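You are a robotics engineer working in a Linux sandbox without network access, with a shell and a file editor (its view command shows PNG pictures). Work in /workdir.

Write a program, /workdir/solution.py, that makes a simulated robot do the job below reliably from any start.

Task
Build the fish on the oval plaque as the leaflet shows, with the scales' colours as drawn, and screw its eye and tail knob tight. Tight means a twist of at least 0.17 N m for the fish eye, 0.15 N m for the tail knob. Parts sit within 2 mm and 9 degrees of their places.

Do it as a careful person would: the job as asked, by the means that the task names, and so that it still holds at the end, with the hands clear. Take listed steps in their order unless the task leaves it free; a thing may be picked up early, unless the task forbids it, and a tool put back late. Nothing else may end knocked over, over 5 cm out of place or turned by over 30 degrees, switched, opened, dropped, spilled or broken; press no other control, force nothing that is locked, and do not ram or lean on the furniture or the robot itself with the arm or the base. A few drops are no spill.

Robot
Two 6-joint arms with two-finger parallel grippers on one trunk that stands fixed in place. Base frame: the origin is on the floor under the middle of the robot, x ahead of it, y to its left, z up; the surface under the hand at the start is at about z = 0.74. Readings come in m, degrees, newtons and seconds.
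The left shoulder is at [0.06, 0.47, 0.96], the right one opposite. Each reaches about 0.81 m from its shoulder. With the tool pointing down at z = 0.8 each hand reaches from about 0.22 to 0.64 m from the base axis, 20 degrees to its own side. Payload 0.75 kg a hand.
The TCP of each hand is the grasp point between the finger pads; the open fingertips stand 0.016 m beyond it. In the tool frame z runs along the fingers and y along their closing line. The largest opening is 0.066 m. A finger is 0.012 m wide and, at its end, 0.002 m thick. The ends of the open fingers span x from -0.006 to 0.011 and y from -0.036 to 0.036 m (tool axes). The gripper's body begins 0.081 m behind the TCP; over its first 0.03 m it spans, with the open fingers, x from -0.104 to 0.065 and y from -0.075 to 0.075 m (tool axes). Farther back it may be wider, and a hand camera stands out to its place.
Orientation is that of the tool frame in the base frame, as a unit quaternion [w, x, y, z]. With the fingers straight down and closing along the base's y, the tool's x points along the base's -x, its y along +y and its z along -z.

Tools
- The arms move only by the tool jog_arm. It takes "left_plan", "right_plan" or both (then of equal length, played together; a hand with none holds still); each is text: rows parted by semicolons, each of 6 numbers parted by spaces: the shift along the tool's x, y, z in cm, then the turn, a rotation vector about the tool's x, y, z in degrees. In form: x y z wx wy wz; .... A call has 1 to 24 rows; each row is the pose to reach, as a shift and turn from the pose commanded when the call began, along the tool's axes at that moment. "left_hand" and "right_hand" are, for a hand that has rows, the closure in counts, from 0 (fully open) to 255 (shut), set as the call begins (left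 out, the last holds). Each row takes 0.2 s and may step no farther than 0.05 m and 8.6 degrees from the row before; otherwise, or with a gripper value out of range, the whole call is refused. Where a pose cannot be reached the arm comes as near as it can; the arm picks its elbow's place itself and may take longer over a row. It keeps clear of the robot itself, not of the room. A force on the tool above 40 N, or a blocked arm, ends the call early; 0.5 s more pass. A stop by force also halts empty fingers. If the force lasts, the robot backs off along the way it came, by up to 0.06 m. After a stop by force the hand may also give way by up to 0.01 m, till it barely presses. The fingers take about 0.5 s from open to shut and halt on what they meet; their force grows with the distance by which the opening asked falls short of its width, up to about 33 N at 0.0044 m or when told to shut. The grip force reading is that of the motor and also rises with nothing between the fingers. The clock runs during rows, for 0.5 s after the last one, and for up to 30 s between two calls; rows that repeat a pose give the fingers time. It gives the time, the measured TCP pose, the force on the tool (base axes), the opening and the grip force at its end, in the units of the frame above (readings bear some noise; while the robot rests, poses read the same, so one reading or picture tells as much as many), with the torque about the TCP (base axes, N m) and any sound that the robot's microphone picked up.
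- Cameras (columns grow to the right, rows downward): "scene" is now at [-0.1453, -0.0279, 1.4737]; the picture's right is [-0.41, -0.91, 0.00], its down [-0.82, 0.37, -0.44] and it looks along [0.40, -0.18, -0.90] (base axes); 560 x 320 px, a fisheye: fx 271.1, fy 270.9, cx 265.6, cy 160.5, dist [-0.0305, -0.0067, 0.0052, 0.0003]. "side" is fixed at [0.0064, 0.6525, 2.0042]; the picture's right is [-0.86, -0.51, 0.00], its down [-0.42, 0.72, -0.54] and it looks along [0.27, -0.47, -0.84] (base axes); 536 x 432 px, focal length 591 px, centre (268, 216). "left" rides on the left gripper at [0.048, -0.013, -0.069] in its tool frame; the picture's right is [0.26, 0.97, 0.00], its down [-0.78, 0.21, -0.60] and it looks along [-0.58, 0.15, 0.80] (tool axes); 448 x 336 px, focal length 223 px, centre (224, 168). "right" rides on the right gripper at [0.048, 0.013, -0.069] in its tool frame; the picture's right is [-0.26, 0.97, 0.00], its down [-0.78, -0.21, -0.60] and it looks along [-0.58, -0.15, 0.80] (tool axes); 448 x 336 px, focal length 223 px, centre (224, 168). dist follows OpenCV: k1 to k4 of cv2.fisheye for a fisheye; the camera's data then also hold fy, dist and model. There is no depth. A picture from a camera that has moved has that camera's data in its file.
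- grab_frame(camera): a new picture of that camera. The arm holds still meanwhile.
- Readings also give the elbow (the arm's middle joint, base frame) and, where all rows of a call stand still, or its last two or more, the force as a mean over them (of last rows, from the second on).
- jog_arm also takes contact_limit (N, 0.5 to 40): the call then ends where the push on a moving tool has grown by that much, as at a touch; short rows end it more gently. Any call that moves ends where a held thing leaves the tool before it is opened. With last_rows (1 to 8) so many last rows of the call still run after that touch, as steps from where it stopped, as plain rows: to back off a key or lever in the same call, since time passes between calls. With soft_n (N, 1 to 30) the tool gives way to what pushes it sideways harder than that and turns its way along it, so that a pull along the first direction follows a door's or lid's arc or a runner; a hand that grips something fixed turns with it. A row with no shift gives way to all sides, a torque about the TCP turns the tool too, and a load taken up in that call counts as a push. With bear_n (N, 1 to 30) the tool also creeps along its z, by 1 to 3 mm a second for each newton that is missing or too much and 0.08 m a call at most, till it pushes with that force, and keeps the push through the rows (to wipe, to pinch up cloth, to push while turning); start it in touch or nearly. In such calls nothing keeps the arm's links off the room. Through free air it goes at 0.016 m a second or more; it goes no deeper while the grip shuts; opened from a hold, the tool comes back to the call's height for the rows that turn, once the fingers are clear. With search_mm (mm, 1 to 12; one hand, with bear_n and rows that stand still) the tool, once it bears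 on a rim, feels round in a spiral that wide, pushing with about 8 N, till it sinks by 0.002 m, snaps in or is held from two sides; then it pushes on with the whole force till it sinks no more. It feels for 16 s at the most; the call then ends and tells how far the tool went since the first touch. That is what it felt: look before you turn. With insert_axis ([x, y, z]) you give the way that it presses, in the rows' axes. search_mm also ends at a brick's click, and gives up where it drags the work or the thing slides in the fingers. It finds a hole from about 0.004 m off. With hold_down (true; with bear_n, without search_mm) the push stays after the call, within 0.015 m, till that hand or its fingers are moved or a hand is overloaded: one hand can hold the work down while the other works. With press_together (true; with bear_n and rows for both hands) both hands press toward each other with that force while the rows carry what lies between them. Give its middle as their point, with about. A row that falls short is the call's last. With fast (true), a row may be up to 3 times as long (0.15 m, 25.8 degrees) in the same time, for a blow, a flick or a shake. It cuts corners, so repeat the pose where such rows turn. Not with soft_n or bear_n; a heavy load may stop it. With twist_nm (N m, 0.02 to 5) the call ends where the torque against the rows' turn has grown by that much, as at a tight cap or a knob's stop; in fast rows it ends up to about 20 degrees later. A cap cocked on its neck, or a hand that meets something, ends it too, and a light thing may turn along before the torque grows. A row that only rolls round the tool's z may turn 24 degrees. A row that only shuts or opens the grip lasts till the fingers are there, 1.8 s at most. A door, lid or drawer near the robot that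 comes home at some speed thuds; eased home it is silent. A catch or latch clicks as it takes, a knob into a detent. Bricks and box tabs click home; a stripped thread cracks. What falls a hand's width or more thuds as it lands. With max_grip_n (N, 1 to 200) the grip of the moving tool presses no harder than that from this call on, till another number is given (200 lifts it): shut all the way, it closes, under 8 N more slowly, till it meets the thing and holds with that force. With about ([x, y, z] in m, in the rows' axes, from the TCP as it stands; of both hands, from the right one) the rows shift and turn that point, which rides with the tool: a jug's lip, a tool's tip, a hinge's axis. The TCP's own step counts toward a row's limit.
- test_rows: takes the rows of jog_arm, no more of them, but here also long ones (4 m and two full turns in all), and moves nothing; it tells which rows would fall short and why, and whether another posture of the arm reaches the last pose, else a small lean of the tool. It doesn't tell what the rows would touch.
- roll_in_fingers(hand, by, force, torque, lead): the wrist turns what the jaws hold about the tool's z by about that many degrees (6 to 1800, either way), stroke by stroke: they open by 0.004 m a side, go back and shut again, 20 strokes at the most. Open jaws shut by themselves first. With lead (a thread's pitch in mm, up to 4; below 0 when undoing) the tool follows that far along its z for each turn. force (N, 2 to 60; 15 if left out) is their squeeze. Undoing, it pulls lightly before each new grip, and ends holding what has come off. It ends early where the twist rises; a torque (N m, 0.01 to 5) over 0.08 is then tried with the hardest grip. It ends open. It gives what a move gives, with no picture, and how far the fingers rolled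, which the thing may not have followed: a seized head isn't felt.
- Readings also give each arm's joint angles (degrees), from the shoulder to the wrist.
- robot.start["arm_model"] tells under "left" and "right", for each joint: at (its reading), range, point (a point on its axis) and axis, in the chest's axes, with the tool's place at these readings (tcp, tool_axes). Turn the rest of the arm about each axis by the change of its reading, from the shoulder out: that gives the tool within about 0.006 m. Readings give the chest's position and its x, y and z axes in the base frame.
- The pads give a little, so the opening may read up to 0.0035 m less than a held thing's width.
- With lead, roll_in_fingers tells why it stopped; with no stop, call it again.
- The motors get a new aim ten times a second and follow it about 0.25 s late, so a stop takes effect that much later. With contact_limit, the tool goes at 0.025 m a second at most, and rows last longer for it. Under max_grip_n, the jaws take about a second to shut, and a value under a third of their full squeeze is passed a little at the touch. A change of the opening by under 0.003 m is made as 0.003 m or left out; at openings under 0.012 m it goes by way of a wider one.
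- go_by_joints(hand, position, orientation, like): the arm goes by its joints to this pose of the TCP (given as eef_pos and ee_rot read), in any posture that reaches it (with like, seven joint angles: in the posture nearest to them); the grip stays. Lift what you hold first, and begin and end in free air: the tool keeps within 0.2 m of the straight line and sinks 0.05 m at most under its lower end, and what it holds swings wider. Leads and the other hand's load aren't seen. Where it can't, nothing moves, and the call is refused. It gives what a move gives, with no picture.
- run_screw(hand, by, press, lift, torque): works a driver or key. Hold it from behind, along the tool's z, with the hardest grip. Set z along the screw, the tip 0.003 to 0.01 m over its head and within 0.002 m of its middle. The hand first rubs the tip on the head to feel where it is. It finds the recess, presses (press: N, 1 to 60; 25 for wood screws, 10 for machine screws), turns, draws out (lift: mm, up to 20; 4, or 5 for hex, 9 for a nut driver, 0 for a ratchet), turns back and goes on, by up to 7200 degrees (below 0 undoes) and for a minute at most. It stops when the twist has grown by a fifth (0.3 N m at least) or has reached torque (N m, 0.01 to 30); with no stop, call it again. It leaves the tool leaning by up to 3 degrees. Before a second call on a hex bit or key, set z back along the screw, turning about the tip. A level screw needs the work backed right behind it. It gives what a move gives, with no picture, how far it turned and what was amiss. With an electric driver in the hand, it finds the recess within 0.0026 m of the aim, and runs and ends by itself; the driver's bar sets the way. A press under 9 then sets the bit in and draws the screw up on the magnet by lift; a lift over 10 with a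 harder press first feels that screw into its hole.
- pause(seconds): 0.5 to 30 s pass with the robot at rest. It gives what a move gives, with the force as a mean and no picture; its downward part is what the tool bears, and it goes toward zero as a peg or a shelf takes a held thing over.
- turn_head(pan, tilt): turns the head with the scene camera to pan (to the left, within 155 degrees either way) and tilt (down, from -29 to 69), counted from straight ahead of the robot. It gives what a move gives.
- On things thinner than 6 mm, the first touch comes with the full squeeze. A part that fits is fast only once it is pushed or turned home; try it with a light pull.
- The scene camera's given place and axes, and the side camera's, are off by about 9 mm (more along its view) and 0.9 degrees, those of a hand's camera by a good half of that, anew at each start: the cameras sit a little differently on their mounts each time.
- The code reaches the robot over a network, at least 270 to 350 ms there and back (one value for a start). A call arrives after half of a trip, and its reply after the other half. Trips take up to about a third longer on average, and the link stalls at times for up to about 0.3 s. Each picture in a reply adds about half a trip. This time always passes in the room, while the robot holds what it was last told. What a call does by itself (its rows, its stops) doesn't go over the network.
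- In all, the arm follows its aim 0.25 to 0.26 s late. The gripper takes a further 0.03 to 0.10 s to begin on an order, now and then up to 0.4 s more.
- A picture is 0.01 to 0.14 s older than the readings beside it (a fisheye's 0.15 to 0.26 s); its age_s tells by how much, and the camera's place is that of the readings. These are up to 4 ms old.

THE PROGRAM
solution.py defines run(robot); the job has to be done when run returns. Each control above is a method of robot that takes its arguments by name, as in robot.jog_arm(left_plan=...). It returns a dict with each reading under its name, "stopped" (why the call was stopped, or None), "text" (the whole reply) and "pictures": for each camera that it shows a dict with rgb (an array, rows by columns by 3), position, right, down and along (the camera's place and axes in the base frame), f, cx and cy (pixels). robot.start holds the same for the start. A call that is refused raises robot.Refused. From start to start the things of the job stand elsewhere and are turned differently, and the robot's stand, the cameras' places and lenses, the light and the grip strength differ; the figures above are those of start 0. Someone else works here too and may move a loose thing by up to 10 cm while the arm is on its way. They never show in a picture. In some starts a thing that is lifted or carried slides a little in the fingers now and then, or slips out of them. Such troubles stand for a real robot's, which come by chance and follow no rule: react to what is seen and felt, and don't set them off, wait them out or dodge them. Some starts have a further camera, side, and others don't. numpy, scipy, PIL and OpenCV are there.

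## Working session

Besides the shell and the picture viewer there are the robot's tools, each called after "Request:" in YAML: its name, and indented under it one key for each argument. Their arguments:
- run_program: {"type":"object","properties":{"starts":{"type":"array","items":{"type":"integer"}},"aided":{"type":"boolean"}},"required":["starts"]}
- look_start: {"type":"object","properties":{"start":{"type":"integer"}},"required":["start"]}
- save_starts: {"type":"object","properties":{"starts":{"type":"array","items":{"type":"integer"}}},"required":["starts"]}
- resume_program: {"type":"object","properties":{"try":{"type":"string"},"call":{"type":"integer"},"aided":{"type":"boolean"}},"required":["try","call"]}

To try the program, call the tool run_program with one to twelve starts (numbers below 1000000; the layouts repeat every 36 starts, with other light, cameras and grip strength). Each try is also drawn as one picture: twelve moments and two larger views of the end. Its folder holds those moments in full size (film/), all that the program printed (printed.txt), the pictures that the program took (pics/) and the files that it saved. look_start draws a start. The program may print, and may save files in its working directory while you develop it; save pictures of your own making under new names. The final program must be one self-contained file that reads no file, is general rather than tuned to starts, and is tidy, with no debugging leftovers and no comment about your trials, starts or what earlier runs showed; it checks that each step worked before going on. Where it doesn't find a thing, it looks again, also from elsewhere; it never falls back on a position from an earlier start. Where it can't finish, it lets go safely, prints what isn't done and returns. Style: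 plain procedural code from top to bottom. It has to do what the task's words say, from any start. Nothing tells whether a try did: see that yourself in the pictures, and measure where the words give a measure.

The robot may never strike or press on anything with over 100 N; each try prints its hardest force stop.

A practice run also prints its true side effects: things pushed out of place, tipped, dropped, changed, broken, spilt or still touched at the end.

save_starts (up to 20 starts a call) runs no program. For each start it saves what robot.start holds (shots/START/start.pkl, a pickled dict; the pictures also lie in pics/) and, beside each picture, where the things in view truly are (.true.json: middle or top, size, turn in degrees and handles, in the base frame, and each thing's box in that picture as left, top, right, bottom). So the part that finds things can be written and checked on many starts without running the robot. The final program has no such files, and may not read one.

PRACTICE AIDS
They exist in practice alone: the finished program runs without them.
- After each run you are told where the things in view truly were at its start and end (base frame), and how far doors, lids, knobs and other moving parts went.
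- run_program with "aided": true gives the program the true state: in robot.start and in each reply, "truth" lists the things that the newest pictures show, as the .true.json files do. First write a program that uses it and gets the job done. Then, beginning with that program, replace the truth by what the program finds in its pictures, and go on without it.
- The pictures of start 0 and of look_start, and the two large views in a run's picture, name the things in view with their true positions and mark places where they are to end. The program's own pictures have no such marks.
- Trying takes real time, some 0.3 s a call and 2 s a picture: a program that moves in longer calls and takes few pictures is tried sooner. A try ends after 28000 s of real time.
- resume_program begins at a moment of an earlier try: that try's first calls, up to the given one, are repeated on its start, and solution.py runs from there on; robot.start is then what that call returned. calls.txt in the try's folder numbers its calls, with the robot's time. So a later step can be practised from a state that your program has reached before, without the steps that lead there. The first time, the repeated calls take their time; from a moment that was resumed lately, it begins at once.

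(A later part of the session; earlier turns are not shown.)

```bash
cd /workdir && wc -l src/*.py && cat mk.sh && cat src/10_geo.py src/15_kin.py src/20_shapes.py
```

```text
   90 src/10_geo.py
   56 src/15_kin.py
  151 src/20_shapes.py
  139 src/30_fit.py
   57 src/35_fingers.py
   93 src/40_filter.py
  181 src/45_detect.py
  185 src/50_move.py
  192 src/55_survey.py
  116 src/60_plan.py
   51 src/65_search.py
  291 src/70_handle.py
   89 src/80_task.py
 1691 total
#!/bin/bash
# usage: mk.sh [experiment]
cd /workdir
(echo "import os; os.environ['OPENBLAS_NUM_THREADS']='1'"; cat src/*.py $1 dev/wrap.py) > solution.py
python3 -m py_compile solution.py
"""Builds the fish on the oval plaque and screws its tail knob and eye tight."""
from types import SimpleNamespace as Record

import cv2
import numpy as np
from scipy.ndimage import map_coordinates, median_filter, minimum_filter1d
from scipy.spatial.transform import Rotation

cv2.setNumThreads(1)
MM = 0.001
DEG = np.pi / 180
TABLE_Z = 0.74
HANDS = ("left", "right")


# ---------------------------------------------------------------- geometry

def rot(vector):
    return cv2.Rodrigues(np.array(vector, float))[0]


def rotvec(R):
    return Rotation.from_matrix(R).as_rotvec()


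def rot_z(degrees):
    return rot([0, 0, degrees * DEG])


def pose(R=np.eye(3), p=(0, 0, 0)):
    T = np.eye(4)
    T[:3, :3], T[:3, 3] = R, p
    return T


def shift(x, y, z):
    return pose(p=(x, y, z))


def inv(T):
    return pose(T[:3, :3].T, -T[:3, :3].T @ T[:3, 3])


def apply(T, points):
    return np.asarray(points) @ T[:3, :3].T + T[:3, 3]


def nudge(x):
    """The pose for a shift and a rotation vector."""
    return pose(rot(x[3:]), x[:3])


def gap(A, B):
    """The nudge that leads from A to B, in A's axes."""
    D = inv(A) @ B
    return np.r_[D[:3, 3], rotvec(D[:3, :3])]


def carried_to(T):
    """The matrix that turns a small nudge of a frame into that of a frame at T in it."""
    R = T[:3, :3].T
    return np.block([[R, R @ np.cross(T[:3, 3], np.eye(3))], [np.zeros((3, 3)), R]])


def tilt_of(T):
    return np.arccos(np.clip(T[2, 2], -1, 1)) / DEG


def yaw_of(T):
    return np.arctan2(T[1, 0] - T[0, 1], T[0, 0] + T[1, 1]) / DEG


def wrap(degrees):
    return (degrees + 180) % 360 - 180


def norm(v):
    return np.linalg.norm(v, axis=-1)


def from_axes(axes, p):
    u, _, vt = np.linalg.svd(np.array(axes, float).T)
    return pose(u @ vt, p)


def tool_axes(heading, pitch=0, roll=0):
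    """Fingers down, leaning by pitch toward the heading; with no roll the camera trails."""
    return rot_z(heading) @ rot([0, -pitch * DEG, 0]) @ np.diag([-1., 1, -1]) @ rot_z(-roll)


# ---------------------------------------------------------------- the arms' kinematics

SHOULDER = {"left": np.array([0.06, 0.47, 0.96]), "right": np.array([0.06, -0.47, 0.96])}
JOINT_SIGNS = {"left": np.array([-1, 1, 1, -1, 1, -1]), "right": np.ones(6)}
JOINT_AXES = np.eye(3)[[2, 1, 1, 2, 1, 2]]
LINKS = np.array([[0, 0, 0], [0.05955, 0, 0.3], [0, 0, 0.3], [0, 0, 0], [0, 0, 0], [0, 0, 0.2]])


def joint_frames(hand, q):
    frames = [pose(p=SHOULDER[hand])]
    for axis, link, angle in zip(JOINT_AXES, LINKS, q):
        frames.append(frames[-1] @ pose(rot(axis * angle * DEG)) @ pose(p=link))
    return frames


def forward(hand, q):
    return joint_frames(hand, q)[-1]


def inverse(hand, T):
    """Joint angles in degrees, elbow up, for one tool pose or a stack of them."""
    x, y, z = np.moveaxis(T[..., :3, 3] - LINKS[5, 2] * T[..., :3, 2] - SHOULDER[hand], -1, 0)
    upper, fore, span = norm(LINKS[1]), norm(LINKS[2]), np.sqrt(x * x + y * y + z * z)
    crook = np.arctan2(LINKS[1, 0], LINKS[1, 2])
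    bend = np.arccos(np.clip((span ** 2 - upper ** 2 - fore ** 2) / (2 * upper * fore), -1, 1))
    pan = np.arctan2(y, x)
    lean = np.arctan2(np.hypot(x, y), z) - np.arctan2(fore * np.sin(bend), upper + fore * np.cos(bend))
    forearm = Rotation.from_euler("ZY", np.c_[pan.ravel(), (lean + bend).ravel()]).as_matrix()
    W = np.swapaxes(forearm, 1, 2).reshape(T[..., :3, :3].shape) @ T[..., :3, :3]
    wrist = [np.arctan2(W[..., 1, 2], W[..., 0, 2]), np.arccos(np.clip(W[..., 2, 2], -1, 1)),
             np.arctan2(W[..., 2, 1], -W[..., 2, 0])]
    return np.stack([pan, lean - crook, bend + crook] + wrist, -1) / DEG


def sag_levers(hand, q):
    """The lever of the hand's weight about each joint."""
    frames = joint_frames(hand, q)
    mass = apply(frames[-1], [0, 0, -0.1])
    return np.array([-np.cross(F[:3, :3] @ axis, mass - F[:3, 3])[2] for F, axis in zip(frames, JOINT_AXES)])


def trails(hand, q):
    """By how much each joint's command exceeds its angle while that angle falls, and while it rises."""
    return (np.array([[-0.1, -0.14, -0.06, -0.14, -0.17, -0.15], [0.1, 0.2, -0.05, 0.17, 0.22, 0.2]])
            - np.array([[0, 3.9, 3, 0, 0, 0], [0, 1.1, 0, 0, 0, 0]]) * sag_levers(hand, q))


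def read_joints(reading, hand):
    """Joint angles from a reading, made finer by the tool's position."""
    q = np.delete(reading[hand + "_joint angles"], 2) * JOINT_SIGNS[hand]
    frames = joint_frames(hand, q)
    tcp = frames[-1][:3, 3]
    J = np.array([np.cross(F[:3, :3] @ axis, tcp - F[:3, 3]) for F, axis in zip(frames, JOINT_AXES)]).T
    return q + np.linalg.pinv(J) @ (np.array(reading[hand + "_eef_pos"]) - tcp) / DEG


# ---------------------------------------------------------------- the kit's shapes, in mm
#
# A shape is a list of labelled faces, painted in their order. A part's frame lies under its
# knob or boss; the plaque's lies under its middle peg, with x toward the fish's head.

PLAQUE_TOP, PEG_TOP, SOCKET_X = 16, 21.6, 3.5
OVAL_MIDDLE = np.array([-12, 0, 0]) * MM
TAIL_STUD, TAIL_PIN = (-83, 0, 42.2), (-106.1, 0)
HEAD_STUD, HEAD_PIN = (93.1, 8.7, 48.5), (114.2, -8)
FIN_PEGS = [(-34, 64, 130), (-34, -64, -130)]
LEAFLET_COLUMNS = [["teal"], ["red", "red"], ["white", "teal", "white"], ["teal", "red", "red", "teal"],
                   ["red", "white", "red"]]
SCALE_PEGS = [(23 * i - 46, 20 * (len(column) - 1) - 40 * j, colour)
              for i, column in enumerate(LEAFLET_COLUMNS) for j, colour in enumerate(column)]


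def polar(radius, degrees):
    return np.array([radius * np.cos(degrees * DEG), radius * np.sin(degrees * DEG)]).T


def circle(radius, x=0, y=0, corners=24):
    return polar(1, np.arange(corners) * 360 / corners) * radius + [x, y]


def mirrored(half):
    return np.r_[half, np.array(half)[::-1] * [1, -1]]


def level(outline, z, slope=0):
    outline = np.array(outline, float)
    return np.c_[outline, z - slope * outline[:, 0]]


def face(label, outline, z, slope=0):
    return [(label, level(outline, z, slope), False)]


def wall(label, outline, low, high, slope=0):
    return [(label, np.r_[level(outline, low, slope), level(outline, high, slope)], True)]


def turned(label, rings, x=0, y=0):
    return [(label, np.concatenate([level(circle(radius, x, y), z) for radius, z in rings]), True)]


def strokes(label, lines, width, z, slope=0):
    faces = []
    for line in lines:
        for a, b in zip(np.array(line, float), np.array(line, float)[1:]):
            side = (b - a)[::-1] * [1, -1] * width / 2 / norm(b - a)
            faces += face(label, [a + side, b + side, b - side, a - side], z, slope)
    return faces


def both_sides(lines):
    return [np.array(line) * [1, side] for line in lines for side in (1, -1)]


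def make_shape(faces):
    ends = np.cumsum([len(points) for _, points, _ in faces])
    points = np.concatenate([points for _, points, _ in faces]) * MM
    return Record(points=points, radius=norm(points[:, :2]).max(), labels=max(f[0] for f in faces),
                  faces=[(f[0], slice(end - len(f[1]), end), f[2]) for f, end in zip(faces, ends)])


def make_kind(name, faces, outline, height, grip_width=0, tip_height=0):
    """grip_width is that of the knob or boss; tip_height is where the fingertips go on it."""
    return Record(name=name, shape=make_shape(faces), outline=outline * MM, height=height * MM,
                  area=cv2.contourArea(outline.astype(np.float32)) * MM * MM,
                  grip_width=grip_width * MM, tip_height=tip_height * MM)


def scale_kind():
    rim, enamel = [mirrored(np.r_[[[27.1 - w, 7.75 - 0.6 * w]],
                                  polar(1, np.linspace(91, 180, 7)) * [19.45 - w, 19.3 - w] + [3.5, 0]]) for w in (0, 1.5)]
    ribs = [polar(np.array([11.1, 16.9]), 180 + 22.2 * k) + [3.5, 0] for k in range(-3, 4)]
    stem = np.r_[level(circle(6.25), 10.3, 0.135), level(circle(6.25), 20.4)]
    faces = (wall(1, rim, 8.4, 10.3, 0.135) + face(2, rim, 10.3, 0.135) + face(3, enamel, 10.3, 0.135)
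             + strokes(4, ribs, 0.4, 10.3, 0.135) + [(5, stem, True)] + face(6, circle(6.25), 20.4)
             + face(7, circle(4.85), 21))
    return make_kind("scale", faces, rim, 21, 11.6, 14.5)


def fin_kind():
    outline = mirrored([(-23.7, 15.7), (-4, 17.6), (16, 14.6), (36, 7.55), (51.2, 0)])
    lines = both_sides([[(11, 0), (47.3, 0)], [(11, 4), (36.5, 4.8)], [(11, 8), (25.5, 9.5)]])
    faces = (wall(1, outline, 0, 4.3) + face(2, outline, 4.3) + strokes(3, lines, 0.3, 4.3)
             + turned(4, [(7.8, 4.3), (7.8, 17.4)]) + face(5, circle(7.8), 17.4) + face(6, circle(7.3), 17.8))
    return make_kind("fin", faces, outline, 18, 14.8, 7.5)


def tail_kind():
    outline = mirrored([(26.7, 10.8), (-4.9, 17.8), (-25.2, 38), (-49.2, 50.9), (-76.8, 57.8), (-66, 31.2),
                        (-53.2, 13.3), (-37, 0)])
    lines = both_sides([[(-14.9, 21.4), (-51.2, 47.9)], [(-16.8, 16.4), (-71.8, 54.4)],
                        [(-22.3, 13.5), (-64.7, 36.2)], [(-28.9, 9.2), (-56.4, 22)]])
    faces = (face(1, outline, 1) + face(2, outline, 4.7) + strokes(3, lines, 0.3, 4.7) + face(4, circle(3.4, -23.1), 4.7)
             + turned(5, [(10.55, 4.7), (10.55, 15.2)]) + face(6, circle(10.55), 15.2) + face(7, circle(10.4), 16)
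             + face(8, circle(2.85), 16))
    return make_kind("tail", faces, outline, 16, 21.5, 7.5)


def head_kind():
    outline = mirrored([(-38.6, 65.85), (-20.8, 62.3), (-0.8, 51.4), (19.2, 35.4), (35, 17.6), (44.8, 2.8)]) - [0, 9]
    t = np.linspace(-1, 1, 9)
    lines = [np.c_[12 * t * t - 34.55, 56.7 * t - 9], np.c_[10.25 * t * t - 27.6, 48.6 * t - 9],
             [(43.3, -11), (34, -16.4), (21.2, -26.8), (18.2, -34.6)]]
    faces = (wall(1, outline, 10.4, 13.8) + face(2, outline, 13.8) + strokes(3, lines, 0.4, 13.8)
             + turned(4, [(13.9, 13.8), (13.9, 21.2)]) + face(5, circle(13.9), 21.2) + face(6, circle(13.6), 22.1)
             + face(7, circle(3.3), 22.1))
    return make_kind("head", faces, outline, 22.1, 27.8, 16)


def knob_kind():
    faces = (turned(1, [(10.2, 0.7), (10.7, 1.2), (10.7, 12)]) + turned(2, [(10.25, 12), (9.2, 13)])
             + turned(3, [(8.8, 11.7), (7.87, 15.1)]) + turned(4, [(7.87, 15.1), (4, 17)]))
    return make_kind("tail knob", faces, circle(11.5), 17, 20, 3)


def eye_kind():
    faces = (turned(1, [(11.3, 0.7), (11.8, 1.2), (11.8, 11.4)]) + face(2, circle(11.8), 11.4)
             + turned(3, [(10.8, 12.1), (10.2, 14.6), (5.3, 17)]) + face(4, circle(5.42), 17.5))
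    return make_kind("eye", faces, circle(11.8), 19, 22.4, 3)


def oval(a, b):
    return circle(np.array([a, b]), OVAL_MIDDLE[0] / MM, 0, 96)


def peg_faces():
    faces = []
    corners = np.array([45, 135, 225, 315])
    pegs = [(polar(1.414, corners), x, y, PEG_TOP) for x, y, _ in SCALE_PEGS]
    pegs += [(polar(1.414, corners + turn), x, y, PEG_TOP) for x, y, turn in FIN_PEGS]
    pegs += [(circle(0.88, corners=12), x, y, PEG_TOP - 1.1) for x, y in (TAIL_PIN, HEAD_PIN)]
    for unit, x, y, top in pegs:
        faces += wall(2, unit * 3.36 + [x, y], PLAQUE_TOP, top - 1.5) + face(3, unit * 3.36 + [x, y], top - 1.5)
        faces += face(4, unit * 2.6 + [x, y], top)
    for x, y, top in (TAIL_STUD, HEAD_STUD):
        faces += turned(5, [(2.2, PLAQUE_TOP), (2.2, top - 1), (1.3, top + 0.3)], x, y)
    return faces


SCALE, FIN, TAIL, HEAD, KNOB, EYE = scale_kind(), fin_kind(), tail_kind(), head_kind(), knob_kind(), eye_kind()
PLAQUE = make_kind("plaque", face(1, oval(169.5, 119.4), 16) + face(0, oval(168.7, 118.6), 16) + peg_faces(),
                   oval(175, 124.5), 48)
NUTS = (KNOB, EYE)
PEGS = make_shape(peg_faces())
BOARD = make_shape(wall(1, oval(174, 124), 0, PLAQUE_TOP) + face(2, oval(170, 120), 16) + face(3, oval(168, 118), 16))
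```

```bash
cd /workdir && cat src/30_fit.py src/35_fingers.py src/40_filter.py
```

```text
# ---------------------------------------------------------------- fitting a shape to a picture

def project(view, points):
    return view.f * points[..., :2] / np.maximum(points[..., 2:], 0.01) + view.centre


def paint(view, shape, T, corner=0, size=None, zoom=1):
    """The shape's label at each pixel of a zoomed window of the view."""
    spots = np.round(((project(view, apply(T, shape.points)) - corner + 0.5) * zoom - 0.5) * 16).astype(np.int32)
    labels = np.zeros(view.rgb.shape[:2] if size is None else size[::-1], np.uint8)
    for label, span, hull in shape.faces:
        cv2.fillPoly(labels, [cv2.convexHull(spots[span]) if hull else spots[span]], label, 8, 4)
    return labels


def blur(image, sigma):
    return cv2.GaussianBlur(image, (0, 0), sigma).reshape(image.shape)


def grow(mask, pixels):
    disc = cv2.getStructuringElement(cv2.MORPH_ELLIPSE, (2 * pixels + 1, 2 * pixels + 1))
    return cv2.dilate(mask.astype(np.uint8), disc) > 0


def shrink(image, step):
    h, w = image.shape[0] // step, image.shape[1] // step
    return cv2.resize(image[:h * step, :w * step].astype(np.float32), (w, h), interpolation=cv2.INTER_AREA)


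def detail(window, image):
    """The fine structure of an image at the window's usable pixels."""
    masked = image * window.mask
    return (blur(masked, window.fine)[window.used] / window.fine_sum
            - blur(masked, 3 * window.fine)[window.used] / window.wide_sum)


def open_window(view, shape, T, step, fine, free):
    """The picture round the shape, shrunk by step and smoothed by fine; None if too little shows."""
    clear = shrink(free, step) > 0.9
    usable = clear & grow(paint(view, shape, T, 0, clear.shape[::-1], 1 / step), int(2 + 3 * fine))
    if usable.sum() < 60:
        return None
    x, y, w, h = cv2.boundingRect(usable.astype(np.uint8))
    used = np.nonzero(usable[y:y + h, x:x + w])
    mask = usable[y:y + h, x:x + w, None].astype(np.float32)
    window = Record(corner=np.array([x, y]) * step, size=np.array([w, h]), step=step, fine=fine, used=used,
                    mask=mask, fine_sum=blur(mask, fine)[used], wide_sum=blur(mask, 3 * fine)[used])
    window.seen = detail(window, shrink(view.rgb, step)[y:y + h, x:x + w])
    return window


def coverage(view, window, shape, T):
    """For each pixel of the window, the share that each label covers."""
    labels = paint(view, shape, T, window.corner, window.size * 4, 4 / window.step)
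    shares = [cv2.resize(cv2.compare(labels, label + 1, cv2.CMP_EQ), window.size, interpolation=cv2.INTER_AREA)
              for label in range(shape.labels)]
    return np.dstack(shares).astype(np.float32) / 255


def drawn(view, window, image):
    return detail(window, blur(image, view.softness / window.step))


def local_mean(window, values):
    image = np.zeros(window.mask.shape, np.float32)
    image[window.used] = values.sum(1, keepdims=True)
    side = 2 * int(8 * window.fine) + 1
    return cv2.blur(cv2.blur(image, (side, side)), (side, side))[window.used][:, None]


def tint(window, basis, weights):
    """The labels' colours and the local glare that explain the window best, and what they leave."""
    weighted = basis.T * weights
    colours = np.linalg.solve(weighted @ basis + 1e-2 * np.eye(len(weighted)), weighted @ window.seen)
    model = basis @ colours
    floor = 0.1 * (model ** 2).sum(1).mean() + 1e-6
    glare = (local_mean(window, model * window.seen) + floor) / (local_mean(window, model ** 2) + floor)
    glare = np.clip(glare, 0.3, 2.5)
    return colours.astype(np.float32), glare, window.seen - glare * model


def slide(view, shape, T, spread, step, free):
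    """The pose after the shift across the view that matches best, within what its spread allows."""
    window = open_window(view, shape, T, step, 1, free)
    if window is None:
        return T
    to_pixels = np.c_[np.eye(2), -T[:2, 3] / T[2, 3]] @ T[:3, :3] * view.f / T[2, 3] / step
    doubt = to_pixels @ spread[:3, :3] @ to_pixels.T + np.eye(2)
    reach = int(min(3.5 * np.sqrt(doubt.max()), 40))
    mask, rgb = (shrink(free, step) > 0.9).astype(np.float32)[..., None], shrink(view.rgb, step)
    fine, wide = (blur(rgb * mask, sigma) / (blur(mask, sigma) + 1e-6) for sigma in (1, 3))
    (x, y), (w, h) = window.corner // step, window.size + 2 * reach
    seen = np.pad((fine - wide) * mask, [(reach, reach), (reach, reach), (0, 0)])[y:y + h, x:x + w]
    patterns, sizes, _ = np.linalg.svd(drawn(view, window, coverage(view, window, shape, T)), full_matrices=False)
    stencil, explained = np.zeros(window.mask.shape[:2], np.float32), 0
    for pattern in patterns.T[sizes > 0.05]:
        stencil[window.used] = pattern
        explained += sum(cv2.matchTemplate(plane, stencil, cv2.TM_CCORR) ** 2 for plane in cv2.split(seen))
    total = cv2.matchTemplate((seen ** 2).sum(2) + 0.3, window.mask, cv2.TM_CCORR)
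    shifts = np.mgrid[-reach:reach + 1, -reach:reach + 1].T
    merit = explained / total * np.exp(-(shifts @ np.linalg.inv(doubt) * shifts).sum(-1) / 40)
    return shift(*shifts.reshape(-1, 2)[merit.argmax()] * step * T[2, 3] / view.f, 0) @ T


def fit_shape(view, shape, T0, spread, levels, start=None, free=None):
    """Moves the shape from its expected pose T0 in the camera's frame till it matches the picture.

    spread is the covariance of that pose. The result holds the pose, the share of the picture's
    detail that it explains and the information that the picture gives; None if it is out of view.
    """
    free = view.free if free is None else free
    x = gap(T0, slide(view, shape, T0, spread, min(levels[0][0], 2), free) if start is None else start)
    prior = np.linalg.inv(spread)
    for step, fine in levels:
        window = open_window(view, shape, T0 @ nudge(x), step, fine, free)
        if window is None:
            return None
        weights = np.ones(len(window.seen), np.float32)
        probes = step * fine * norm(T0[:3, 3]) / view.f * np.r_[1, 1, 1, np.ones(3) * 1.5 / shape.radius]
        for turn in range(8):
            basis = drawn(view, window, coverage(view, window, shape, T0 @ nudge(x)))
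            colours, glare, left = tint(window, basis, weights)
            misfit = (left ** 2).sum(1)
            weights = 1 / (1 + misfit / (4 * misfit.mean() + 1e-6))
            if turn % 4 == 0:
                changes = [coverage(view, window, shape, T0 @ nudge(x + d))
                           - coverage(view, window, shape, T0 @ nudge(x - d)) for d in np.diag(probes)]
                slopes = np.array([(glare * drawn(view, window, c @ colours)).ravel() for c in changes])
                slopes = slopes / (2 * probes[:, None])
            weighted = slopes * np.repeat(weights, 3) / (40 * fine ** 2 * (weights * misfit).mean() + 1e-6)
            information = weighted @ slopes.T
            change = np.linalg.solve(information + prior, weighted @ left.ravel() - prior @ x)
            x += change
            if np.abs(change / probes).max() < 0.1:
                break
    score = 1 - misfit.sum() / ((window.seen ** 2).sum() + 1e-6)
    return Record(T=T0 @ nudge(x), x=x, information=information, score=score, strain=x @ prior @ x)


# ---------------------------------------------------------------- the hand in its own camera

def finger_edges(width):
    """Points and directions along the straight edges of both fingertips, in the tool's frame."""
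    front, rear = np.array([8.32, 0, 16.14]), np.array([-1.41, 0, 16.14])
    edges = [([14.51, 14.76, -13.86], front + [0, 2.16, 0], np.linspace(0, 0.93, 10)),
             (front, rear, np.linspace(0.2, 0.8, 6)),
             (rear, [-12.01, 2.87, -13.86], np.linspace(0.07, 1.3, 12))]
    points, directions = [], []
    for side in (1, -1):
        for a, b, shares in edges:
            a, b = (np.array([a, b]) * MM + [0, width / 2, 0]) * [1, side, 1]
            points += [a + (b - a) * share for share in shares]
            directions += [(b - a) * side] * len(shares)
    return np.array(points), np.array(directions)


def fit_mount(views, nominal):
    """The camera's true pose on the hand, from the outline of the open fingers."""
    view = views[0]
    grey = np.percentile([blur(v.rgb.mean(2), 0.7) for v in views], 70, axis=0)
    points, directions = finger_edges(view.width)
    sigmas = np.repeat([0.003, 0.005], 3)
    x = np.zeros(6)
    for reach in (30, 20, 12, 8, 5, 3, 3, 2, 2, 2):
        T = inv(nominal @ nudge(x * sigmas))
        spots = project(view, apply(T, points))
        along = project(view, apply(T, points + directions * 1e-3)) - spots
        across = along[:, ::-1] * [-1, 1] / norm(along)[:, None]
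        offsets = np.arange(-reach - 1, reach + 1.01, 0.125)
        probes = spots[:, None] + across[:, None] * offsets[:, None]
        profile = map_coordinates(np.minimum(grey, 70) if reach > 3 else grey, probes.T[::-1], mode="nearest").T
        rise = profile[:, 12:-4] - profile[:, 4:-12]
        best = rise.argmax(1)
        good = (rise.max(1) > (3 if reach > 3 else 8)) & (best > 0) & (best < rise.shape[1] - 1)
        edge = spots + across * offsets[8:-8][best, None]
        for _ in range(3):
            tries = [inv(nominal @ nudge((x + d) * sigmas)) for d in np.r_[[np.zeros(6)], np.eye(6) * 1e-4]]
            errors = np.array([((project(view, apply(T, points)) - edge) * across).sum(1)[good] for T in tries])
            errors /= 0.15 * reach
            slopes = (errors[1:] - errors[0]) / 1e-4
            weighted = slopes / (1 + errors[0] ** 2)
            x -= np.linalg.solve(weighted @ slopes.T + np.eye(6), weighted @ errors[0] + x)
    return nominal @ nudge(x * sigmas)


def finger_mask(view, mount):
    """The pixels that the fingers hide."""
    blade = np.array([[8.4, 0, 16.2], [8.4, 2.2, 16.2], [-1.5, 0, 16.2], [-1.5, 2.2, 16.2],
                      [24, 0, -56], [24, 33, -56], [-26, 5, -56], [-26, 33, -56]])
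    loop = np.array([[17, 17, -24], [17, 28, -24], [20, 38, -33], [20, 100, -58], [30, 100, -65],
                     [30, 3, -65], [-90, 3, -65], [-90, 100, -65], [-20, 17, -24]])
    faces = [(1, (piece + [0, view.width / MM / 2, 0]) * [1, side, 1], True)
             for side in (1, -1) for piece in (blade, loop)]
    return grow(paint(view, make_shape(faces), inv(mount)), 3)


# ---------------------------------------------------------------- what is known of arms and things
#
# One Kalman filter holds each arm's errors and each thing's pose. An arm has six joint offsets,
# six give-ways under the hand's weight, six joint errors that hold only near one posture and
# a shift of the fingers on the wrist.

ARM_SIGMAS = np.r_[1, 0.6, 0.6, 2.5, 2.5, 2.5, 0.01, 1, 1.5, 1.5, 2, 0.01,
                   0.1, 0.1, 0.1, 0.35, 0.35, 0.2, MM, MM, MM]
ARM_MEANS = np.r_[np.zeros(9), 7.7, 2.5, np.zeros(10)]
ARM_SLOTS = {"left": np.arange(21), "right": np.arange(21, 42)}


def new_filter():
    return Record(x=np.tile(ARM_MEANS, 2), P=np.diag(np.tile(ARM_SIGMAS, 2) ** 2),
                  posture={hand: np.zeros(6) for hand in HANDS})


def likeness(known, hand, q):
    return np.exp(-0.5 * (((q - known.posture[hand]) / 25) ** 2).sum())


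def true_tool(known, hand, q, errors=None):
    """Where the tool truly is when the joints read q."""
    e = known.x[ARM_SLOTS[hand]] if errors is None else errors
    bent = q + e[:6] + e[6:12] * sag_levers(hand, q) + e[12:18] * likeness(known, hand, q)
    return forward(hand, bent) @ pose(p=e[18:])


def reading_for(known, hand, T):
    """The pose that the arm reads when the tool truly is at T."""
    read = T
    for _ in range(4):
        q = inverse(hand, read)
        read = forward(hand, q) @ inv(true_tool(known, hand, q)) @ T
    return read


def variances(sideways, turn, height, tilt):
    """The covariance of a pose with these standard deviations, in m and degrees."""
    return np.diag(np.array([sideways, sideways, height, tilt * DEG, tilt * DEG, turn * DEG]) ** 2)


def loosen(known, thing, sideways, turn, height=0.4 * MM, tilt=0.3):
    """Forgets a thing's pose but for these standard deviations."""
    if thing.slots is None:
        thing.slots = np.arange(6) + len(known.P)
        known.P = np.pad(known.P, (0, 6))
    known.P[thing.slots] = known.P[:, thing.slots] = 0
    known.P[np.ix_(thing.slots, thing.slots)] = variances(sideways, turn, height, tilt)


def jostle(known, thing, sideways, turn):
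    """Allows for a thing having slid on the table by about this much."""
    known.P[np.ix_(thing.slots, thing.slots)] += variances(sideways, turn, 0, 0)


def enter_view(known, view):
    """Lets the posture's own errors fade as far as the arm has moved since its last picture."""
    slots, keep = ARM_SLOTS[view.hand][12:18], 0.95 * likeness(known, view.hand, view.q)
    known.x[slots] *= keep
    known.P[slots] *= keep
    known.P[:, slots] *= keep
    known.P[slots, slots] += (1 - keep ** 2) * ARM_SIGMAS[12:18] ** 2
    known.posture[view.hand] = view.q


def camera_pose(known, view, errors=None):
    return true_tool(known, view.hand, view.q, errors) @ view.mount


def expect(known, view, thing, seat=np.eye(4), play=variances(0.2 * MM, 0.1, 0.2 * MM, 0.1)):
    """The pose in the camera's frame of a thing, or of a part that has some play on a seat of it,
    with its covariance and its slopes by the filter's state."""
    slots = ARM_SLOTS[view.hand]
    T = inv(camera_pose(known, view)) @ thing.T @ seat
    H = np.zeros((6, len(known.P)))
    H[:, thing.slots] = carried_to(seat)
    for slot, d in zip(slots, np.eye(len(slots)) * 1e-4):
        H[:, slot] = gap(T, inv(camera_pose(known, view, known.x[slots] + d)) @ thing.T @ seat) / 1e-4
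    return Record(T=T, H=H, play=play, spread=H @ known.P @ H.T + play)


def absorb(known, things, expected, fit):
    """Updates the filter and all things in it with one fit."""
    link = known.P @ expected.H.T
    change = link @ np.linalg.solve(expected.spread, fit.x)
    known.P -= link @ fit.information @ np.linalg.solve(np.eye(6) + expected.spread @ fit.information, link.T)
    known.P = (known.P + known.P.T) / 2
    known.x += change[:len(known.x)]
    for thing in things:
        thing.T = thing.T @ nudge(change[thing.slots])
```

```bash
cd /workdir && cat src/45_detect.py src/50_move.py
```

```text
# ---------------------------------------------------------------- finding things in a picture

CELL = 0.002
GRID_X, GRID_Y = np.arange(0.16, 0.82, CELL), np.arange(-1.04, 0.62, CELL)
GRID = np.stack(np.meshgrid(GRID_X, GRID_Y, [TABLE_Z + 0.01], indexing="ij"), -1)[:, :, 0].astype(np.float32)
ON_TABLE = np.diag(np.array([0.008, 0.008, 0.008, 0.05, 0.05, 0.3]) ** 2)
LEAST_SCORES = {("scale", "teal"): 0.66, ("scale", "red"): 0.68, ("scale", "white"): 0.8, ("fin", "brass"): 0.6,
                ("tail", "brass"): 0.6, ("head", "brass"): 0.6, ("tail knob", "red"): 0.5, ("eye", "white"): 0.75}


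def cells_of(points):
    """Column and row in the table's grid."""
    return np.round((np.asarray(points)[..., 1::-1] - [GRID_Y[0], GRID_X[0]]) / CELL).astype(np.int32)


def footprint(kind, T):
    return apply(T, level(kind.outline, 0))[:, :2]


def footprint_map(things):
    cover = np.zeros(GRID.shape[:2], np.uint8)
    for thing in things:
        cv2.fillPoly(cover, [cells_of(footprint(thing.kind, thing.T))], 1)
    return cover > 0


def hues(rgb):
    """Redness and blueness, as logarithms of their share against green."""
    logs = np.log(rgb + 8)
    return logs[..., ::2] - logs[..., 1:2]


def opened(mask, cells):
    return grow(~grow(~mask, cells), cells)


def closed(mask, cells):
    return ~grow(~grow(mask, cells), cells)


def from_above(view, camera):
    """The picture laid on the table's grid, and the cells that it shows."""
    points = apply(inv(camera).astype(np.float32), GRID)
    spots = project(view, points).astype(np.float32)
    steep = norm(points) < 2.2 * (camera[2, 3] - TABLE_Z)
    shown = (cv2.remap(view.free.astype(np.uint8), spots, None, cv2.INTER_NEAREST) > 0) & (points[..., 2] > 0.02)
    return cv2.remap(blur(view.rgb, 0.7), spots, None, cv2.INTER_LINEAR), shown & steep


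def table_hue(tops):
    """The hue that most of the work area has in these views from above."""
    middle = (GRID[..., 0] > 0.2) & (GRID[..., 0] < 0.6) & (GRID[..., 1] > -0.75) & (GRID[..., 1] < 0.2)
    samples = np.concatenate([hues(rgb[shown & middle][::7]) for rgb, shown in tops])
    counts, reds, blues = np.histogram2d(*samples.T, bins=100, range=[[-0.5, 0.5]] * 2)
    i, j = np.unravel_index(blur(counts, 2).argmax(), counts.shape)
    return np.array([reds[i], blues[j]], np.float32) + 0.005


def sort_cells(view, camera, wood):
    """What each cell of the table's grid looks like in this view; wood is the table's hue."""
    rgb, shown = from_above(view, camera)
    hue, light = hues(rgb) - wood, rgb.max(2)
    bare = shown & (norm(hue) < 0.07) & (light > 50)
    if bare.sum() < 100:
        bare = shown | ~shown.any()
    usual = np.median(light[bare]) + 1
    weight = shrink(bare & (np.abs(light / usual - 1) < 0.3), 4)
    local = (blur(shrink(light, 4) * weight, 5) + 0.01 * usual) / (blur(weight, 5) + 0.01)
    light = light / cv2.resize(local, light.shape[::-1])
    return Record(shown=shown, hue=hue, light=light,
                  table=shown & (norm(hue) < 0.16) & (light > 0.7) & (light < 1.2),
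                  part=shown & ((norm(hue) > np.where(light > 0.7, 0.4, 0.7)) | (light > 1.25) | (hue[..., 0] < -0.2)),
                  board=shown & (light < 0.9) & (hue[..., 0] > 0.09) & (norm(hue) < 0.7),
                  paper=shown & (light > 1.25) & (norm(hue) < 0.3))


def blobs(mask, least, most):
    """The rows and columns of each patch whose area lies between these."""
    count, labels, stats, _ = cv2.connectedComponentsWithStats(mask.astype(np.uint8))
    for label in range(1, count):
        x, y, w, h, area = stats[label]
        if least < area * CELL ** 2 < most:
            yield np.argwhere(labels[y:y + h, x:x + w] == label) + [y, x]


def match_outline(kind, blob, shown, turns, step=1):
    """For each turn, how well the kind's outline can cover the blob, and its pose for that."""
    half = int(norm(kind.outline).max() / CELL / step) + 2
    margin = 2 * half * step
    corner, size = blob.min(0) - margin, np.ptp(blob, axis=0) + 2 * margin
    inside = np.zeros(size, np.float32)
    inside[tuple((blob - corner).T)] = 1
    visible = np.pad(shown, margin)[corner[0] + margin:, corner[1] + margin:][:size[0], :size[1]]
    inside, visible = shrink(inside, step), shrink(visible, step)
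    matches = []
    for turn in turns:
        stencil = np.zeros((2 * half + 1, 2 * half + 1), np.float32)
        outline = footprint(kind, pose(rot_z(turn)))[:, ::-1] / CELL / step + half
        cv2.fillPoly(stencil, [np.round(outline).astype(np.int32)], 1)
        hit, seen = (cv2.matchTemplate(image, stencil, cv2.TM_CCORR) for image in (inside, visible))
        overlap = hit / (inside.sum() + np.maximum(seen, 0.7 * stencil.sum()) - hit)
        cell = (np.array(np.unravel_index(overlap.argmax(), overlap.shape)) + half + 0.5) * step - 0.5 + corner
        matches.append((overlap.max(), pose(rot_z(turn), np.r_[cell * CELL + [GRID_X[0], GRID_Y[0]], TABLE_Z])))
    peaks = [m for i, m in enumerate(matches) if m[0] >= max(matches[i - 1][0], matches[(i + 1) % len(turns)][0])]
    return sorted(peaks, key=lambda m: -m[0])


def levels_for(view, kind, T, coarse=True):
    """The steps of a fit, from coarse to fine, that suit the size of a part in the picture."""
    pixels = view.f * min(kind.shape.radius, 0.04) / norm(T[:3, 3])
    return [(step, 1.2) for step in (8, 4, 2) if (7 if coarse else 18) * step < pixels] + [(1, 1)]


def colour_of(view, kind, T, wood):
    """The name of the colour that a fitted part shows."""
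    labels = paint(view, kind.shape, T)
    inside = ((labels == 3) | (labels == 7) if kind is SCALE else labels > 1) & view.free
    core = ~grow(~inside, 1)
    hue = hues(view.rgb[core if core.sum() > 12 else inside]) - wood
    if len(hue) < 4:
        return None
    red, blue = np.median(hue, axis=0)
    if red < -0.12:
        return "teal"
    if blue < -0.33 and red < -0.7 * blue:
        return "brass"
    return "red" if red + 0.5 * blue > 0.14 else "white"


def share_shown(view, kind, T):
    spots = np.round(project(view, apply(T, level(kind.outline, kind.tip_height)))).astype(int)
    inside = (spots >= 0).all(1) & (spots < view.free.shape[::-1]).all(1)
    return view.free[spots[inside, 1], spots[inside, 0]].sum() / len(spots)


def find_parts(view, camera, cells, wood, kinds, skip):
    """The loose parts that a view shows outside the cells to skip, posed in the camera's frame."""
    found = []
    for blob in blobs(opened(closed(cells.part & ~skip, 2) & cells.shown, 1), 180e-6, 0.012):
        guesses = []
        for kind in kinds:
            if 0.45 < len(blob) * CELL ** 2 / kind.area < 2:
                turns = [0] if kind in NUTS else range(0, 360, 15)
                guesses += [(o, kind, inv(camera) @ T) for o, T in match_outline(kind, blob, cells.shown, turns)[:4]]
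        fits = []
        for overlap, kind, T in guesses:
            if overlap > max(0.45, max(g[0] for g in guesses) - 0.12):
                fit = fit_shape(view, kind.shape, T, ON_TABLE, levels_for(view, kind, T), T)
                if fit and fit.strain < 16:
                    fit.kind, fit.colour = kind, colour_of(view, kind, fit.T, wood)
                    if fit.score > LEAST_SCORES.get((kind.name, fit.colour), 1):
                        fits.append(fit)
        best = max(fits, key=lambda f: f.score, default=None)
        if best and share_shown(view, best.kind, best.T) > (0.6 if best.colour == "brass" else 0.85):
            found.append(best)
    return found


def find_board(view, camera, cells):
    """The poses in the camera's frame that the plaque may have, going by its outline alone."""
    poses = []
    for blob in blobs(opened(closed(opened(cells.board, 2), 6), 6), 0.015, 0.1):
        filled = cv2.fillConvexPoly(np.zeros(cells.shown.shape, np.uint8), cv2.convexHull(blob[:, ::-1].copy()), 1)
        overlap, T = match_outline(PLAQUE, np.argwhere((filled > 0) & cells.shown), cells.shown, range(0, 360, 10), 4)[0]
        fit = overlap > 0.6 and fit_shape(view, BOARD, inv(camera) @ T, 4 * ON_TABLE, [(8, 1.5), (4, 1.5), (2, 1.5)])
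        if fit:
            poses += [fit.T @ shift(*OVAL_MIDDLE) @ pose(rot_z(turn)) @ shift(*-OVAL_MIDDLE) for turn in (0, 180)]
    return poses


def find_plaque(view, camera, cells):
    """The bare plaque's fit in a view that shows most of it, else None."""
    fits = []
    for T in find_board(view, camera, cells):
        fit = fit_shape(view, PLAQUE.shape, T, ON_TABLE, [(2, 2), (2, 1.2), (1, 1)])
        pegs = fit and fit_shape(view, PEGS, fit.T, ON_TABLE / 1000, [(1, 1.2)])
        if pegs and min(fit.score, pegs.score) > 0.55:
            fits.append(fit)
    return max(fits, key=lambda f: f.score, default=None)


# ---------------------------------------------------------------- moving and looking

OPEN = 0.066
TRAVEL_Z = TABLE_Z + 0.097
ROOMY_X = 0.39
PARKS = {"left": pose(tool_axes(0), [0.36, 0.47, 0.9]), "right": pose(tool_axes(0), [0.36, -0.47, 0.9])}
HAND_POINTS = np.array([[x, y * side, z] for side in (1, -1) for x, y, z in (
    (4, 20, 16), (20, 60, -25), (-25, 60, -25), (25, 75, -50), (-30, 75, -50), (75, 35, -60), (65, 75, -81),
    (-40, 75, -81), (-104, 40, -81), (-104, 40, -115), (80, 75, -130), (-60, 75, -180))]) * MM


def ask(job, control, **arguments):
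    reply = getattr(job.robot, control)(**arguments)
    if "time" in reply:
        job.reading = reply
        for arm in job.arms.values():
            arm.q = read_joints(reply, arm.hand)
    return reply


def tool_pose(job, arm):
    return true_tool(job.known, arm.hand, arm.q)


def opening(job, arm):
    return job.reading[arm.hand + "_width"]


def raised(T, height):
    return shift(0, 0, height) @ T


def at_height(T, z):
    return raised(T, z - T[2, 3])


def swing(job, arm, command):
    """Goes by the joints to a commanded pose; False if the robot finds no way."""
    x, y, z, w = Rotation.from_matrix(command[:3, :3]).as_quat()
    like = np.insert(inverse(arm.hand, command) * JOINT_SIGNS[arm.hand], 2, 0)
    try:
        reply = ask(job, "go_by_joints", hand=arm.hand, position=command[:3, 3].tolist(),
                    orientation=[float(v) for v in (w, x, y, z)], like=like.tolist())
    except job.robot.Refused:
        return False
    arm.command = forward(arm.hand, arm.q) if reply["stopped"] else command
    return True


def relax(job, arm):
    """Commands the arm to rest where it is, after a stop has changed the commanded pose."""
    arm.command = forward(arm.hand, arm.q)
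    swing(job, arm, forward(arm.hand, arm.q + trails(arm.hand, arm.q).mean(0)))


def play(job, arm, rows, **options):
    """Plays nudges of the commanded pose in one call; False if the robot refused or stopped."""
    plan = "; ".join(" ".join(f"{value:.4f}" for value in row * np.repeat([100, 1 / DEG], 3)) for row in rows)
    try:
        stopped = ask(job, "jog_arm", **{arm.hand + "_plan": plan}, **options)["stopped"]
    except job.robot.Refused:
        return False
    arm.command = arm.command @ nudge(rows[-1])
    if stopped:
        relax(job, arm)
    return not stopped


def jog(job, arm, commands, width=None):
    """Plays commanded poses, with rows put in where a step is long; False if the robot stopped."""
    options = {} if width is None else {arm.hand + "_hand": int(np.clip(round(255 * (1 - width / OPEN)), 0, 255))}
    poses = []
    for A, B in zip([arm.command] + commands, commands):
        step = gap(A, B)
        count = int(max(norm(step[:3]) / 0.047, norm(step[3:]) / (8.3 * DEG))) + 1
        poses += [A @ nudge(step * (i + 1) / count) for i in range(count)]
    return all(play(job, arm, [gap(arm.command, T) for T in batch], **options)
               for batch in np.array_split(poses, (len(poses) + 23) // 24))


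def set_fingers(job, arm, width):
    jog(job, arm, [arm.command] * 3, width)


def line(hand, start, end, stride):
    """Poses along a straight line; the tool turns as it would if each joint went straight."""
    a, b = inverse(hand, start), inverse(hand, end)
    marks = [forward(hand, a + (b - a) * i / 8) for i in range(9)]
    turn = sum(norm(gap(A, B)[3:]) for A, B in zip(marks, marks[1:]))
    count = int(max(norm(end[:3, 3] - start[:3, 3]) / stride, turn / (7.5 * DEG))) + 1
    return [pose(forward(hand, a + (b - a) * share)[:3, :3], start[:3, 3] + (end[:3, 3] - start[:3, 3]) * share)
            for share in np.arange(1, count + 1) / count]


def follow(job, arm, path, width=None):
    """Takes the tool through true poses; each joint is led by as much as its friction makes it trail."""
    q = arm.q
    trail = np.clip(inverse(arm.hand, arm.command) - q, *trails(arm.hand, q))
    commands = []
    for T in path:
        move = inverse(arm.hand, reading_for(job.known, arm.hand, T)) - q
        taut = np.where(move < 0, *trails(arm.hand, q + move))
        trail += (taut - trail) * np.clip(np.abs(move) / 0.15, 0, 1)
        q = q + move
        commands.append(forward(arm.hand, q + trail))
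    return jog(job, arm, commands, width)


def steer(job, arm, T, width=None, stride=0.006):
    """A short straight move till the tool truly is at T."""
    return follow(job, arm, line(arm.hand, tool_pose(job, arm), T, stride), width)


def rise(job, arm, z=TRAVEL_Z):
    """Straight up, gently at first."""
    T = tool_pose(job, arm)
    heights = [h for h in (0.003, 0.007, 0.013, 0.022, 0.035, 0.055, 0.08) if T[2, 3] + h < z]
    return not heights or follow(job, arm, [raised(T, h) for h in heights] + [at_height(T, z)])


def clearance(job, points):
    """How far each point keeps from the leaflet and from the robot's stand."""
    x, y, z = np.moveaxis(points, -1, 0)
    columns = np.clip((y - GRID_Y[0]) / CELL, 0, len(GRID_Y) - 1).astype(int)
    return np.minimum(job.leaflet[columns] + 0.24 * (z - TABLE_Z) - x, np.maximum(x - 0.174, z - 0.829))


def way_across(job, arm, start, end):
    """A path between two raised poses on which hand and load keep off the table, leaflet and stand."""
    body = HAND_POINTS if arm.load is None else np.r_[HAND_POINTS, apply(arm.held, level(arm.load.kind.outline, 0))]
    wanted = min([0.03] + [clearance(job, apply(T, body)).min() - 0.003 for T in (start, end)])
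    near_start, near_end = (shift(ROOMY_X - T[0, 3], 0, 0) @ T for T in (start, end))
    paths = []
    for stops in ([], [near_start], [near_end], [near_start, near_end]):
        path = sum((line(arm.hand, A, B, 0.035) for A, B in zip([start] + stops, stops + [end])), [])
        path = [raised(T, max(0, TABLE_Z + 0.06 - apply(T, body)[:, 2].min())) for T in path]
        room = min(clearance(job, apply(T, body)).min() for T in path)
        reach = inverse(arm.hand, np.array(path))[:, 2].min() > 25
        paths.append((reach, min(room, wanted), -len(path), path))
        if reach and room >= wanted:
            break
    return max(paths, key=lambda entry: entry[:3])[3]


def travel(job, arm, T, width=None):
    """Up, across and down till the tool truly is at T. The joints rest best after a way down."""
    if not rise(job, arm):
        return False
    over = at_height(T, max(TRAVEL_Z, T[2, 3] + 0.012))
    return follow(job, arm, way_across(job, arm, tool_pose(job, arm), over) + [over] + line(arm.hand, over, T, 0.012), width)


def park(job, arm):
    rise(job, arm)
    if norm(arm.command[:3, 3] - PARKS[arm.hand][:3, 3]) > 0.04:
        follow(job, arm, way_across(job, arm, tool_pose(job, arm), PARKS[arm.hand]))


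def make_room(job, arm, *poses):
    """Parks the other arm if it is near these poses."""
    other, side = (job.arms["left"], 1) if arm.hand == "right" else (job.arms["right"], -1)
    if min(side * (other.command[1, 3] - T[1, 3]) for T in poses) < 0.3:
        park(job, other)


def look(job, arm):
    """A new picture of a hand's camera; the camera's stated place also tells where the joints have crept to."""
    picture = ask(job, "grab_frame", camera=arm.hand)["pictures"][arm.hand]
    arm.q = inverse(arm.hand, inv(arm.stated_bias) @ stated_camera(picture) @ inv(arm.stated_mount))
    view = Record(rgb=picture["rgb"].astype(np.float32), f=picture["f"], softness=0.6, hand=arm.hand, q=arm.q,
                  centre=np.array([picture["cx"], picture["cy"]]) - 0.5, width=opening(job, arm), mount=arm.mount)
    view.free = ~finger_mask(view, arm.mount)
    enter_view(job.known, view)
    return view


def stated_camera(picture):
    return from_axes([picture["right"], picture["down"], picture["along"]], picture["position"])


def aimed_at(arm, point, axes, distance):
    """The tool pose with these axes from which a point shows above the fingers."""
    return pose(axes, point - axes @ apply(arm.mount, np.array([0, -0.36, 0.93]) * distance))
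```

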